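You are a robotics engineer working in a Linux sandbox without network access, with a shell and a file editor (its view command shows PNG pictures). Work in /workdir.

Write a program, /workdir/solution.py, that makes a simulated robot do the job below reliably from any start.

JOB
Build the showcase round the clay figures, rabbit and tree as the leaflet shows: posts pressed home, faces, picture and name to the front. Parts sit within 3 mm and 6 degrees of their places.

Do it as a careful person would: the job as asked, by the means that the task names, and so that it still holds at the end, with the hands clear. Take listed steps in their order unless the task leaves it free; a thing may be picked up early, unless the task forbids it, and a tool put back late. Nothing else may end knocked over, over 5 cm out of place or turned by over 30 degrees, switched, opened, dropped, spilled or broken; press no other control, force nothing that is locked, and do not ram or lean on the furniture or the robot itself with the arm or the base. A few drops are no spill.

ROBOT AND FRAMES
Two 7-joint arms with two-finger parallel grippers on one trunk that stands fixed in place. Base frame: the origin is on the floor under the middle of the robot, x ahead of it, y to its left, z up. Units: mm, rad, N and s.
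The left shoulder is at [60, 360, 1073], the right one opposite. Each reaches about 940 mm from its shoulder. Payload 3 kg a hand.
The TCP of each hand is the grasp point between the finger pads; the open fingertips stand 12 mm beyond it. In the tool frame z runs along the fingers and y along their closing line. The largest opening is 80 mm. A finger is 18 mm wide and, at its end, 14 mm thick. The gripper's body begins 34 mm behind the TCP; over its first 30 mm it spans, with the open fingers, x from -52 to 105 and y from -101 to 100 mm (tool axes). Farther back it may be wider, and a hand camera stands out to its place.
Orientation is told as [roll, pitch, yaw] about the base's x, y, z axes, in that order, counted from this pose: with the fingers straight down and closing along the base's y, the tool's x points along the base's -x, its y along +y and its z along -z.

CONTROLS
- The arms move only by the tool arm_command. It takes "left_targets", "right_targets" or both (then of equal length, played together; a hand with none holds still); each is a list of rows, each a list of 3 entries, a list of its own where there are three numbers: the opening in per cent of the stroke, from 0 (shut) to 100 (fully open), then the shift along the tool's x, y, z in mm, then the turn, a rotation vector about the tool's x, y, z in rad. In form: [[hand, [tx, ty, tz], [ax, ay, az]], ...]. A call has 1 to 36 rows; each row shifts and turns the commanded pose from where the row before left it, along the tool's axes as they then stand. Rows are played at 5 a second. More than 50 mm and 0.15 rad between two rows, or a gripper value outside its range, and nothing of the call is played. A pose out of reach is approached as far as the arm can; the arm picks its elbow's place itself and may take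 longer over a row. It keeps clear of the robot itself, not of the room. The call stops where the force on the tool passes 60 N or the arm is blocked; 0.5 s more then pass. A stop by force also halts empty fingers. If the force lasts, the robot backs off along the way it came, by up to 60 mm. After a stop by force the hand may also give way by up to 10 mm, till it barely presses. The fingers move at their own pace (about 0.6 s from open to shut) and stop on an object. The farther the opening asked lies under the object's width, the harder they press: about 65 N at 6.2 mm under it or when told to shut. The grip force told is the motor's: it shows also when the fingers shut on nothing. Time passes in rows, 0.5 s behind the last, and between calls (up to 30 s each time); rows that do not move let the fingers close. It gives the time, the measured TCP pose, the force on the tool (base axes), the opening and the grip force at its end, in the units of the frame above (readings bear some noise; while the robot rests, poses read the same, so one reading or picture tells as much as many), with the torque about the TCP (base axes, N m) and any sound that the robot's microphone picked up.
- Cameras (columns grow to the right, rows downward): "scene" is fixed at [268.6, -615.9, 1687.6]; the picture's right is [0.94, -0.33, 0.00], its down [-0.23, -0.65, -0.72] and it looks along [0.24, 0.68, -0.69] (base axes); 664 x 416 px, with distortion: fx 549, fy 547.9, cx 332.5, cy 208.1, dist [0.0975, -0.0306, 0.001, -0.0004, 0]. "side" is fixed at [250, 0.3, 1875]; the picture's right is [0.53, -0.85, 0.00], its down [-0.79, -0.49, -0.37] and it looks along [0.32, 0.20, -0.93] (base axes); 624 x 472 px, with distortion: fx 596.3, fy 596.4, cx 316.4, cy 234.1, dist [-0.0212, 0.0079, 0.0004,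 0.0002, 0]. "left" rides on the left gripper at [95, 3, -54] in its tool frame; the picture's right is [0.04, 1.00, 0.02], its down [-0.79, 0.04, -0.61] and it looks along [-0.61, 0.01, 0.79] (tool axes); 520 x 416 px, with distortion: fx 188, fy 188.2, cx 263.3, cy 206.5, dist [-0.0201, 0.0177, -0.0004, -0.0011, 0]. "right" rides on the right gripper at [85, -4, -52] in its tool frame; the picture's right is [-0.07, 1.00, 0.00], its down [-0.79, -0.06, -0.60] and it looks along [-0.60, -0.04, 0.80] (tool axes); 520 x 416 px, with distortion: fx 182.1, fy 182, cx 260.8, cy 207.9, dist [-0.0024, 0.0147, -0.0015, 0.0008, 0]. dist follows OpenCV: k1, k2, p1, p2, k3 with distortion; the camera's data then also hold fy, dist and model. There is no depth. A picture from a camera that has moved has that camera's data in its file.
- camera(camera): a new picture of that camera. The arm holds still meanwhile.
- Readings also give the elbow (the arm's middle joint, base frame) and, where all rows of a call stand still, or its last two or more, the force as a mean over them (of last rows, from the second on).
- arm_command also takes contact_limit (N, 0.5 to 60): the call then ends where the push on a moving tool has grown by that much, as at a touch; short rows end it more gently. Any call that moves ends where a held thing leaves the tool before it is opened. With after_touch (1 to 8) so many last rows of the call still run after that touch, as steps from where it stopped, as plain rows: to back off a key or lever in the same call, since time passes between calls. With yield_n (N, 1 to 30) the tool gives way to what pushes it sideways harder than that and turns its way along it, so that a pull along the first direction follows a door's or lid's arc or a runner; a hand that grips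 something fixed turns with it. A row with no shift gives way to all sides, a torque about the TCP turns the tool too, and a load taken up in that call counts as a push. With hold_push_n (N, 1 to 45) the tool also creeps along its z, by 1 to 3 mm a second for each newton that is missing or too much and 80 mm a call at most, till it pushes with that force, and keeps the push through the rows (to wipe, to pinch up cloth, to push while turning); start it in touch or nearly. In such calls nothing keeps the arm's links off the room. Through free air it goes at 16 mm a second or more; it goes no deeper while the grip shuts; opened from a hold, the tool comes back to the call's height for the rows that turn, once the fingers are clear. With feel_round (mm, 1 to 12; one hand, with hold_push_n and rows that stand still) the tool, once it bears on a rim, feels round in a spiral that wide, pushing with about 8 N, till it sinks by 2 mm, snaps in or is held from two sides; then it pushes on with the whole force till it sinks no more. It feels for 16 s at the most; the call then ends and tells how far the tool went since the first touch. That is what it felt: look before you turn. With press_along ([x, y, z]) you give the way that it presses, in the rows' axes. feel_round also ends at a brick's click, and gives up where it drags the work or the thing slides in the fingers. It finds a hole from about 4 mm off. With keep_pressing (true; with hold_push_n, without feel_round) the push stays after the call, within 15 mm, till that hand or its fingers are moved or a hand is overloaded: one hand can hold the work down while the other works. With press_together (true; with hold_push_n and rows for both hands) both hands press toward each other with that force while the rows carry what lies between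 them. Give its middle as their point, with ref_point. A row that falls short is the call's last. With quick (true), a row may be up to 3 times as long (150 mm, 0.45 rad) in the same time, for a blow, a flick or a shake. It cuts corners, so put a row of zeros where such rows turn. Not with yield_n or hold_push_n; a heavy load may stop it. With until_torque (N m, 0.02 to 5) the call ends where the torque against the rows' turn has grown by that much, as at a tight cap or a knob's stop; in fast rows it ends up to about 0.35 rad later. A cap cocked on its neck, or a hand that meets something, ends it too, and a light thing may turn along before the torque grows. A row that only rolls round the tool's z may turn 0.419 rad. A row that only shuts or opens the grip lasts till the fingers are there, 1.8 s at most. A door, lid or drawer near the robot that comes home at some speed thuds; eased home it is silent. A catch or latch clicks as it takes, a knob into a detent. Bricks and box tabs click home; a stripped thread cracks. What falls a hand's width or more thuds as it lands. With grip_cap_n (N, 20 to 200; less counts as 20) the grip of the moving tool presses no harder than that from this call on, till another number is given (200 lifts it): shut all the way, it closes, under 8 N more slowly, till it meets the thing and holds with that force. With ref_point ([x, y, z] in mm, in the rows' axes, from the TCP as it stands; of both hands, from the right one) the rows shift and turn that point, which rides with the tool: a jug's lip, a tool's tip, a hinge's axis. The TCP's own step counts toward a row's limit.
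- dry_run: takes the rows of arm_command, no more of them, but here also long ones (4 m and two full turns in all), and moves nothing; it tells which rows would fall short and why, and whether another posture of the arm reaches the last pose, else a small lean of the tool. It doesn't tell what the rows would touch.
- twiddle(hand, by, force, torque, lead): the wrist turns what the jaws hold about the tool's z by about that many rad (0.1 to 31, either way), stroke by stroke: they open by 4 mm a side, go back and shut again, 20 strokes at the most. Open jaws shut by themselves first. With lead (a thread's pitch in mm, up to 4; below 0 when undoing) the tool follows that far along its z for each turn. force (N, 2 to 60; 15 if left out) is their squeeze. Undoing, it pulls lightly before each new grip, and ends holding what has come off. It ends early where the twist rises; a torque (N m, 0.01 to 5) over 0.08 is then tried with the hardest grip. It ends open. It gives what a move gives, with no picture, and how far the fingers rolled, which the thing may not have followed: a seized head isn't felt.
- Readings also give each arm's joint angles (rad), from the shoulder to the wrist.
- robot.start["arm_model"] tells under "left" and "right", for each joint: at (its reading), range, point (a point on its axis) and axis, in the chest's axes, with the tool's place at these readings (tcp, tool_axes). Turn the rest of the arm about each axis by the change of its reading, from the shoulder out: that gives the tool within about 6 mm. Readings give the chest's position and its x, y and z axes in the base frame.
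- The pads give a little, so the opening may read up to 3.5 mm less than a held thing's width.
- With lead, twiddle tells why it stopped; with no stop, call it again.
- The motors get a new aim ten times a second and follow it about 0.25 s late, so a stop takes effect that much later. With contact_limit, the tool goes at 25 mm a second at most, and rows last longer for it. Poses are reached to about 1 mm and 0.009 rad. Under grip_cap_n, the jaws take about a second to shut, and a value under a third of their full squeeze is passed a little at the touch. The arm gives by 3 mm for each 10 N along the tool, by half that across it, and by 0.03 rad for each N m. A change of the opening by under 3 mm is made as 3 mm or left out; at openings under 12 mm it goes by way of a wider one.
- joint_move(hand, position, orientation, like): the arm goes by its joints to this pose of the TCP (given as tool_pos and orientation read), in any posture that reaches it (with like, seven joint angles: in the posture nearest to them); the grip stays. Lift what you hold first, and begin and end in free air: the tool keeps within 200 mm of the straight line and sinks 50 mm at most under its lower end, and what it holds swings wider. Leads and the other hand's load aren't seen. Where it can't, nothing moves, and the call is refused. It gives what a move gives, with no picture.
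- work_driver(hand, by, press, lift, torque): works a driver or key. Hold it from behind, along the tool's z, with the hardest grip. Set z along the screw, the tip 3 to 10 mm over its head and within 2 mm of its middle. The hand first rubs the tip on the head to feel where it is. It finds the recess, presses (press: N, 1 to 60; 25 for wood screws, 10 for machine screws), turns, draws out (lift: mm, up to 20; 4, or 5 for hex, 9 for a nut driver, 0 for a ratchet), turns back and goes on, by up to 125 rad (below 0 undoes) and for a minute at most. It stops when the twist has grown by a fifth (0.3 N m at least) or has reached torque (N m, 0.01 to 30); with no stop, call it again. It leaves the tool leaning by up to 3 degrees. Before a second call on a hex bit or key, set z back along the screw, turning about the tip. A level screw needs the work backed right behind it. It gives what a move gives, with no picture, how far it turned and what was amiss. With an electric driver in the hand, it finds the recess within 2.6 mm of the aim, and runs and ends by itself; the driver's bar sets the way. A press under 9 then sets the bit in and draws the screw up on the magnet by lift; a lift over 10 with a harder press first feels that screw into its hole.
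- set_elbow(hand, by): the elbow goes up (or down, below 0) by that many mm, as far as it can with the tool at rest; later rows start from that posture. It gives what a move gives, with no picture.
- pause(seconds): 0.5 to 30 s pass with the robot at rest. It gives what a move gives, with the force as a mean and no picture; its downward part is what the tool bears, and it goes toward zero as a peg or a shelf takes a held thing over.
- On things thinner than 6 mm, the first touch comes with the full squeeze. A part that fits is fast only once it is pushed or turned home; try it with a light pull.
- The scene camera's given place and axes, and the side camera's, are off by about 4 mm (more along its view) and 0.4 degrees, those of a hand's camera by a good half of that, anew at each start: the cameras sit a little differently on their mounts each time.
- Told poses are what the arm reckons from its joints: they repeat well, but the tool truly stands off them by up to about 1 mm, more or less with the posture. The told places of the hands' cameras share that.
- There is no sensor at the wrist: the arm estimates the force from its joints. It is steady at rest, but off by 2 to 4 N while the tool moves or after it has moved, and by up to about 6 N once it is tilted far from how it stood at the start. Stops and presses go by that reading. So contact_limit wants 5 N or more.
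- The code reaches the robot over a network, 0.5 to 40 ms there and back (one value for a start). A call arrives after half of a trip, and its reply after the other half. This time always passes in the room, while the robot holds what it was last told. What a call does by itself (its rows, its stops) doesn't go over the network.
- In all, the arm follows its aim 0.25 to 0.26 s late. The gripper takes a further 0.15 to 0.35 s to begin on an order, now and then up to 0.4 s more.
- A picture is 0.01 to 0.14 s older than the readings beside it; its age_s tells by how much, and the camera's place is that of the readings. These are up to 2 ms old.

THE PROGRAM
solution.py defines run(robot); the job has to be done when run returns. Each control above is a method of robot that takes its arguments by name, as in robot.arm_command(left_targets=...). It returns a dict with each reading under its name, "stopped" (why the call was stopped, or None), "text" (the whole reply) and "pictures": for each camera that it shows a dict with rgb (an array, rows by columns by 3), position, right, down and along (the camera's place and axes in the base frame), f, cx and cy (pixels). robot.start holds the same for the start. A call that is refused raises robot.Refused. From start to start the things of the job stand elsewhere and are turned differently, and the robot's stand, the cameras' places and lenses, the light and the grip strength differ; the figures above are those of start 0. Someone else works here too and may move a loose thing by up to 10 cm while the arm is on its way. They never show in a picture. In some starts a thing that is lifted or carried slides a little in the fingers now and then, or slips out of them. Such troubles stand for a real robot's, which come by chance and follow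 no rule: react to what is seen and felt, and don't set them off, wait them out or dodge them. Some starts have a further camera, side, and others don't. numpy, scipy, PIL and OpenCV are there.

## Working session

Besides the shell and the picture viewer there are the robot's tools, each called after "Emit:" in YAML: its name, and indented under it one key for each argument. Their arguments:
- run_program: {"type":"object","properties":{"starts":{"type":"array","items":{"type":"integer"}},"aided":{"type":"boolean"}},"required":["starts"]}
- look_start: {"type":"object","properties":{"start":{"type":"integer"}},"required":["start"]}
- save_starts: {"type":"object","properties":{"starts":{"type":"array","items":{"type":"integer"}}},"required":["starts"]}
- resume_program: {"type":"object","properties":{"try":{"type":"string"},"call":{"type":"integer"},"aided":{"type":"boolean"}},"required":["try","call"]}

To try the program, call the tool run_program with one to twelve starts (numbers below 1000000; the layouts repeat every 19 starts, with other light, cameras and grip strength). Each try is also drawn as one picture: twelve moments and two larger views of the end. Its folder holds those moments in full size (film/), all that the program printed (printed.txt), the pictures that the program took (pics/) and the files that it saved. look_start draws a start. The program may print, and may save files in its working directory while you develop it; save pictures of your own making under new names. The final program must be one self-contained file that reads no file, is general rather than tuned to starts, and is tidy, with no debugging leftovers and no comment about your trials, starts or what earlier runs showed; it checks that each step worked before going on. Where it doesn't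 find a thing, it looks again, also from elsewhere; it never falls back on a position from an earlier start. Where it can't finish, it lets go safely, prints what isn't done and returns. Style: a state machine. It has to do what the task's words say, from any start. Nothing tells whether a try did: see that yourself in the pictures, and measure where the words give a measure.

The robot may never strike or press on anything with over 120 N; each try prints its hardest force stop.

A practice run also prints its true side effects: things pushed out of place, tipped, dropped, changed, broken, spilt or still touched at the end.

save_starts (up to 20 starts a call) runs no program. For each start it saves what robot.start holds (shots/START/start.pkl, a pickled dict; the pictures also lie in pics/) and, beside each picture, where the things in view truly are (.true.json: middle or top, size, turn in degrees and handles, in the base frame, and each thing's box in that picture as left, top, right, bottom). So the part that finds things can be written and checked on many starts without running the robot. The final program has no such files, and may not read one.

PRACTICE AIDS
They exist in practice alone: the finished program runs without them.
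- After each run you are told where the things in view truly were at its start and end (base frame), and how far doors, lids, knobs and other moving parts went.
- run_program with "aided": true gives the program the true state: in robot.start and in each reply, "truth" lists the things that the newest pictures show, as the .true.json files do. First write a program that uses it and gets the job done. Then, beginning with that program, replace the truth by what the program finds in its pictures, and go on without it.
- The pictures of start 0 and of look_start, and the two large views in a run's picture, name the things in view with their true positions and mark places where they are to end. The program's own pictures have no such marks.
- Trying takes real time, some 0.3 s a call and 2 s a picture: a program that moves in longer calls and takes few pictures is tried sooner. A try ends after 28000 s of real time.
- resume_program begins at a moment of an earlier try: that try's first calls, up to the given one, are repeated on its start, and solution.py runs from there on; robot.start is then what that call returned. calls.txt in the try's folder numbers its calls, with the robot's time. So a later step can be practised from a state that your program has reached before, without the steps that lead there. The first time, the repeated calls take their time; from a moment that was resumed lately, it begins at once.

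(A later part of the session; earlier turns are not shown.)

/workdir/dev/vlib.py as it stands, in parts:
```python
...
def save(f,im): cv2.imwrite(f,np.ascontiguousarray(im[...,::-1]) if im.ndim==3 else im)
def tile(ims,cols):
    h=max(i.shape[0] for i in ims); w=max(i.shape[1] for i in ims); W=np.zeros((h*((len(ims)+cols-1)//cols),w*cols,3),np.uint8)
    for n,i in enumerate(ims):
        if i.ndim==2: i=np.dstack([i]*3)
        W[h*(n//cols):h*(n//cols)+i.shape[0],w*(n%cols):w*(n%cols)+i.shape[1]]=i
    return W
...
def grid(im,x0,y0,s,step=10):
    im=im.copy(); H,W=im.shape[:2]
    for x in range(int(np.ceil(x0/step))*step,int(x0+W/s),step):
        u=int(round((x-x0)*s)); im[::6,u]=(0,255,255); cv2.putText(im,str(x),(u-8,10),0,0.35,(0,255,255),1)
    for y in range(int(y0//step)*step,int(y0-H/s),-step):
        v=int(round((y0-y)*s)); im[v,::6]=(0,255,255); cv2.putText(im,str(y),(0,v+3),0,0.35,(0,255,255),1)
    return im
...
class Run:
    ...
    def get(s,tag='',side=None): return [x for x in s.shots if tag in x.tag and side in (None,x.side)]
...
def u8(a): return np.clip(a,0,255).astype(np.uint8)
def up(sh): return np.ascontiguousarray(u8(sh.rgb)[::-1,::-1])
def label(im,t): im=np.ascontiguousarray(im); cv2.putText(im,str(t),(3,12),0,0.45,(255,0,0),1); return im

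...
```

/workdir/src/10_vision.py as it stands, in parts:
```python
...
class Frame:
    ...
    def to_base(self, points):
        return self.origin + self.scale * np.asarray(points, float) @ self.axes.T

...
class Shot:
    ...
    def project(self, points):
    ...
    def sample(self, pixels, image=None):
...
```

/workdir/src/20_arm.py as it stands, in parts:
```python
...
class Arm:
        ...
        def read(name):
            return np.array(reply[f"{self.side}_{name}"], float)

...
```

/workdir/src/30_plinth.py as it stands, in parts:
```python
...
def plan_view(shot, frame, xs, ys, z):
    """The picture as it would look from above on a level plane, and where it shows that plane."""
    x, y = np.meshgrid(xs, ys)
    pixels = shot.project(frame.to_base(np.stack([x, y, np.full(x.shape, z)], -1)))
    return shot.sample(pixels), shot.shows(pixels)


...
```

View /workdir/v/a.png

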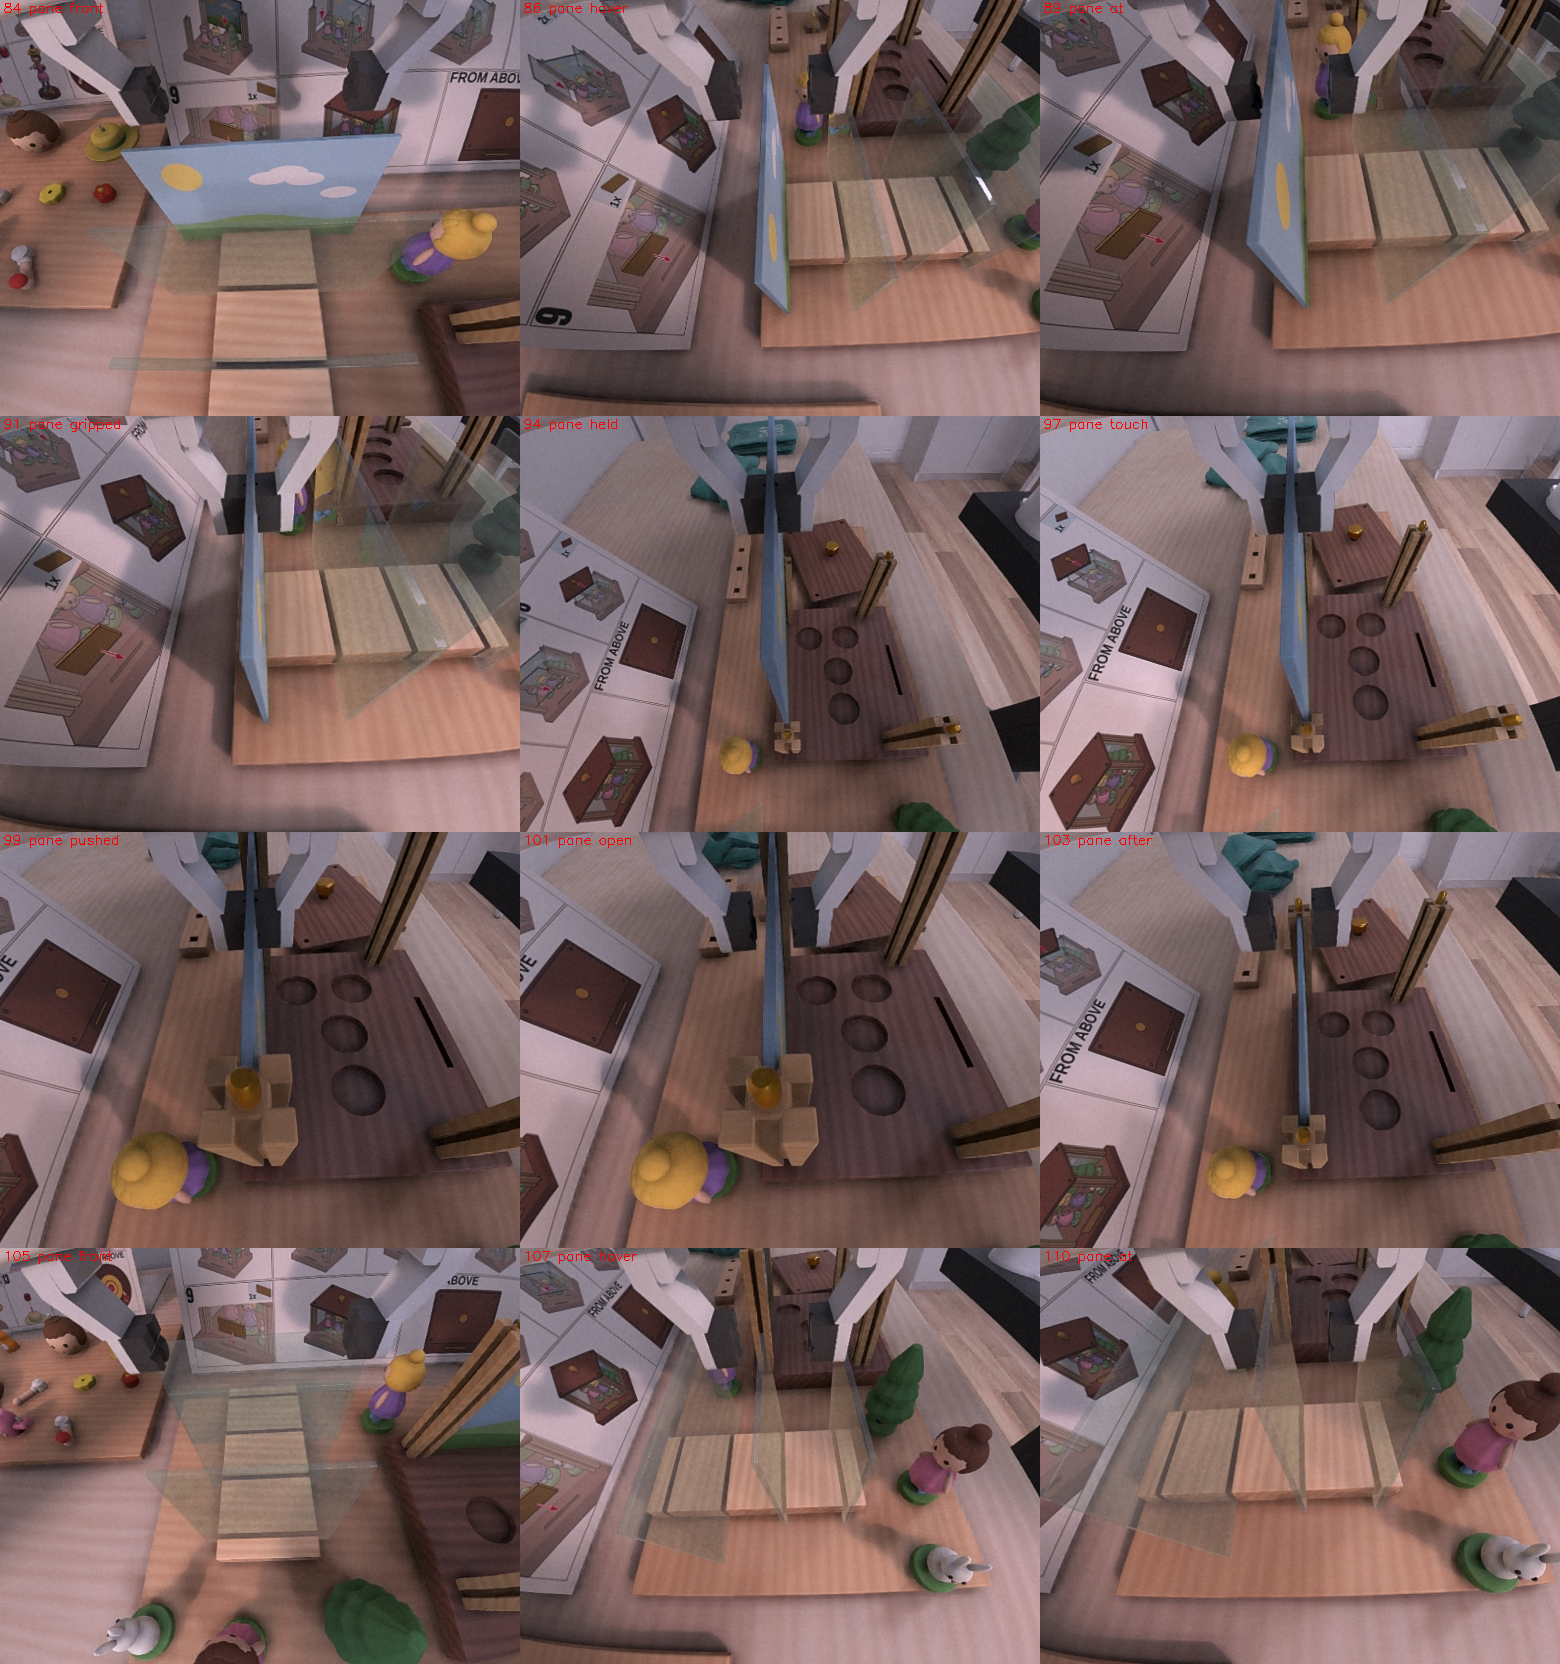

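```bash
cd /workdir && cat > dev/t14.py <<'E'
exec(open('/workdir/dev/vlib.py').read())
ims=[]
for s in (15,10):
    R=Run(s)
    for sh in [R.get('rack')[0],R.get('pane front')[1],R.get('pane held')[1]]:
        l=np.log(cv2.GaussianBlur(sh.rgb,(0,0),0.8)+20); r=l[...,0]-l[...,1]
        ims.append(u8(128+(r-np.median(r))*600)[::-1,::-1])
R=Run(15)
ims+=[label(up(x),x.tag) for x in [R.get('lid view')[1],R.get('lid gripped')[0],R.get('lid held')[0],*R.get('plate view')[1:4]]]
save('v/a.png',tile(ims,3))
E
python dev/t14.py
```

```text
(no output)
```

View /workdir/v/a.png

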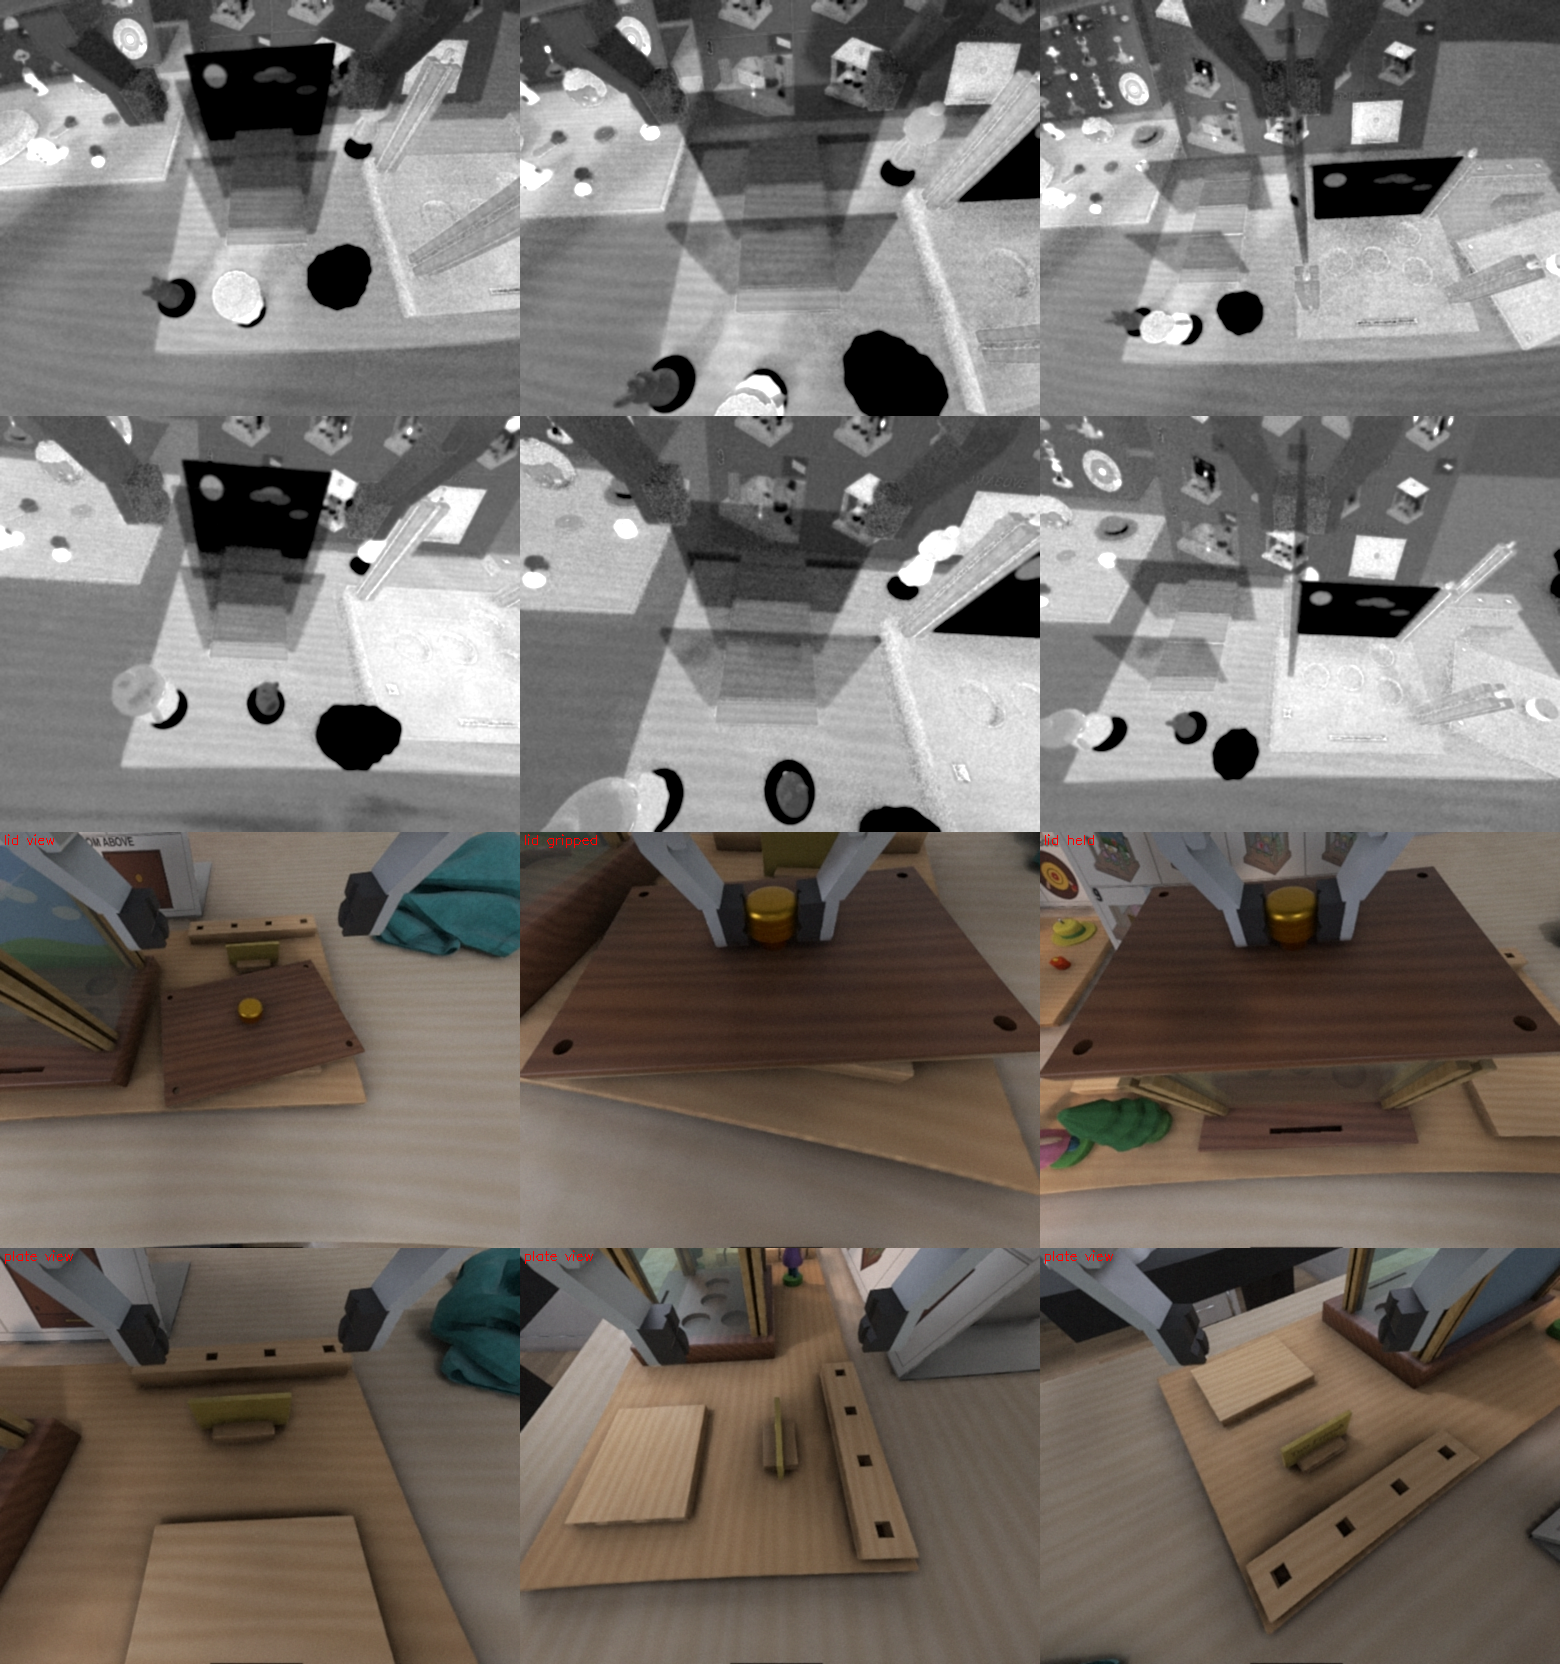

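```bash
cd /workdir
cat > dev/t14.py <<'E'
exec(open('/workdir/dev/vlib.py').read())
R=Run(10); S=R.get('plate view'); B=S[0].board; ims=[]
for sh,z in ((S[2],10),(S[2],14)):
    ims.append(grid(u8(plan_view(sh,B,np.arange(100,310,1/3),np.arange(165,-100,-1/3),z)[0]),100,165,3,20))
o=[]
for s in (10,15):
  R=Run(s); S=R.get('plate view'); B=S[0].board
  for sh,y in ((S[3],77),(S[1],73)):
    x,z=np.meshgrid(np.arange(245,165,-.25),np.arange(42,-7,-.25)); o.append(u8(1.5*sh.sample(sh.project(B.to_base(np.stack([x,0*x+y,z],-1))))))
save('v/a.png',np.hstack([ims[0][:784],ims[1][:784],np.vstack(o)]))
E
python dev/t14.py
```

```text
(no output)
```

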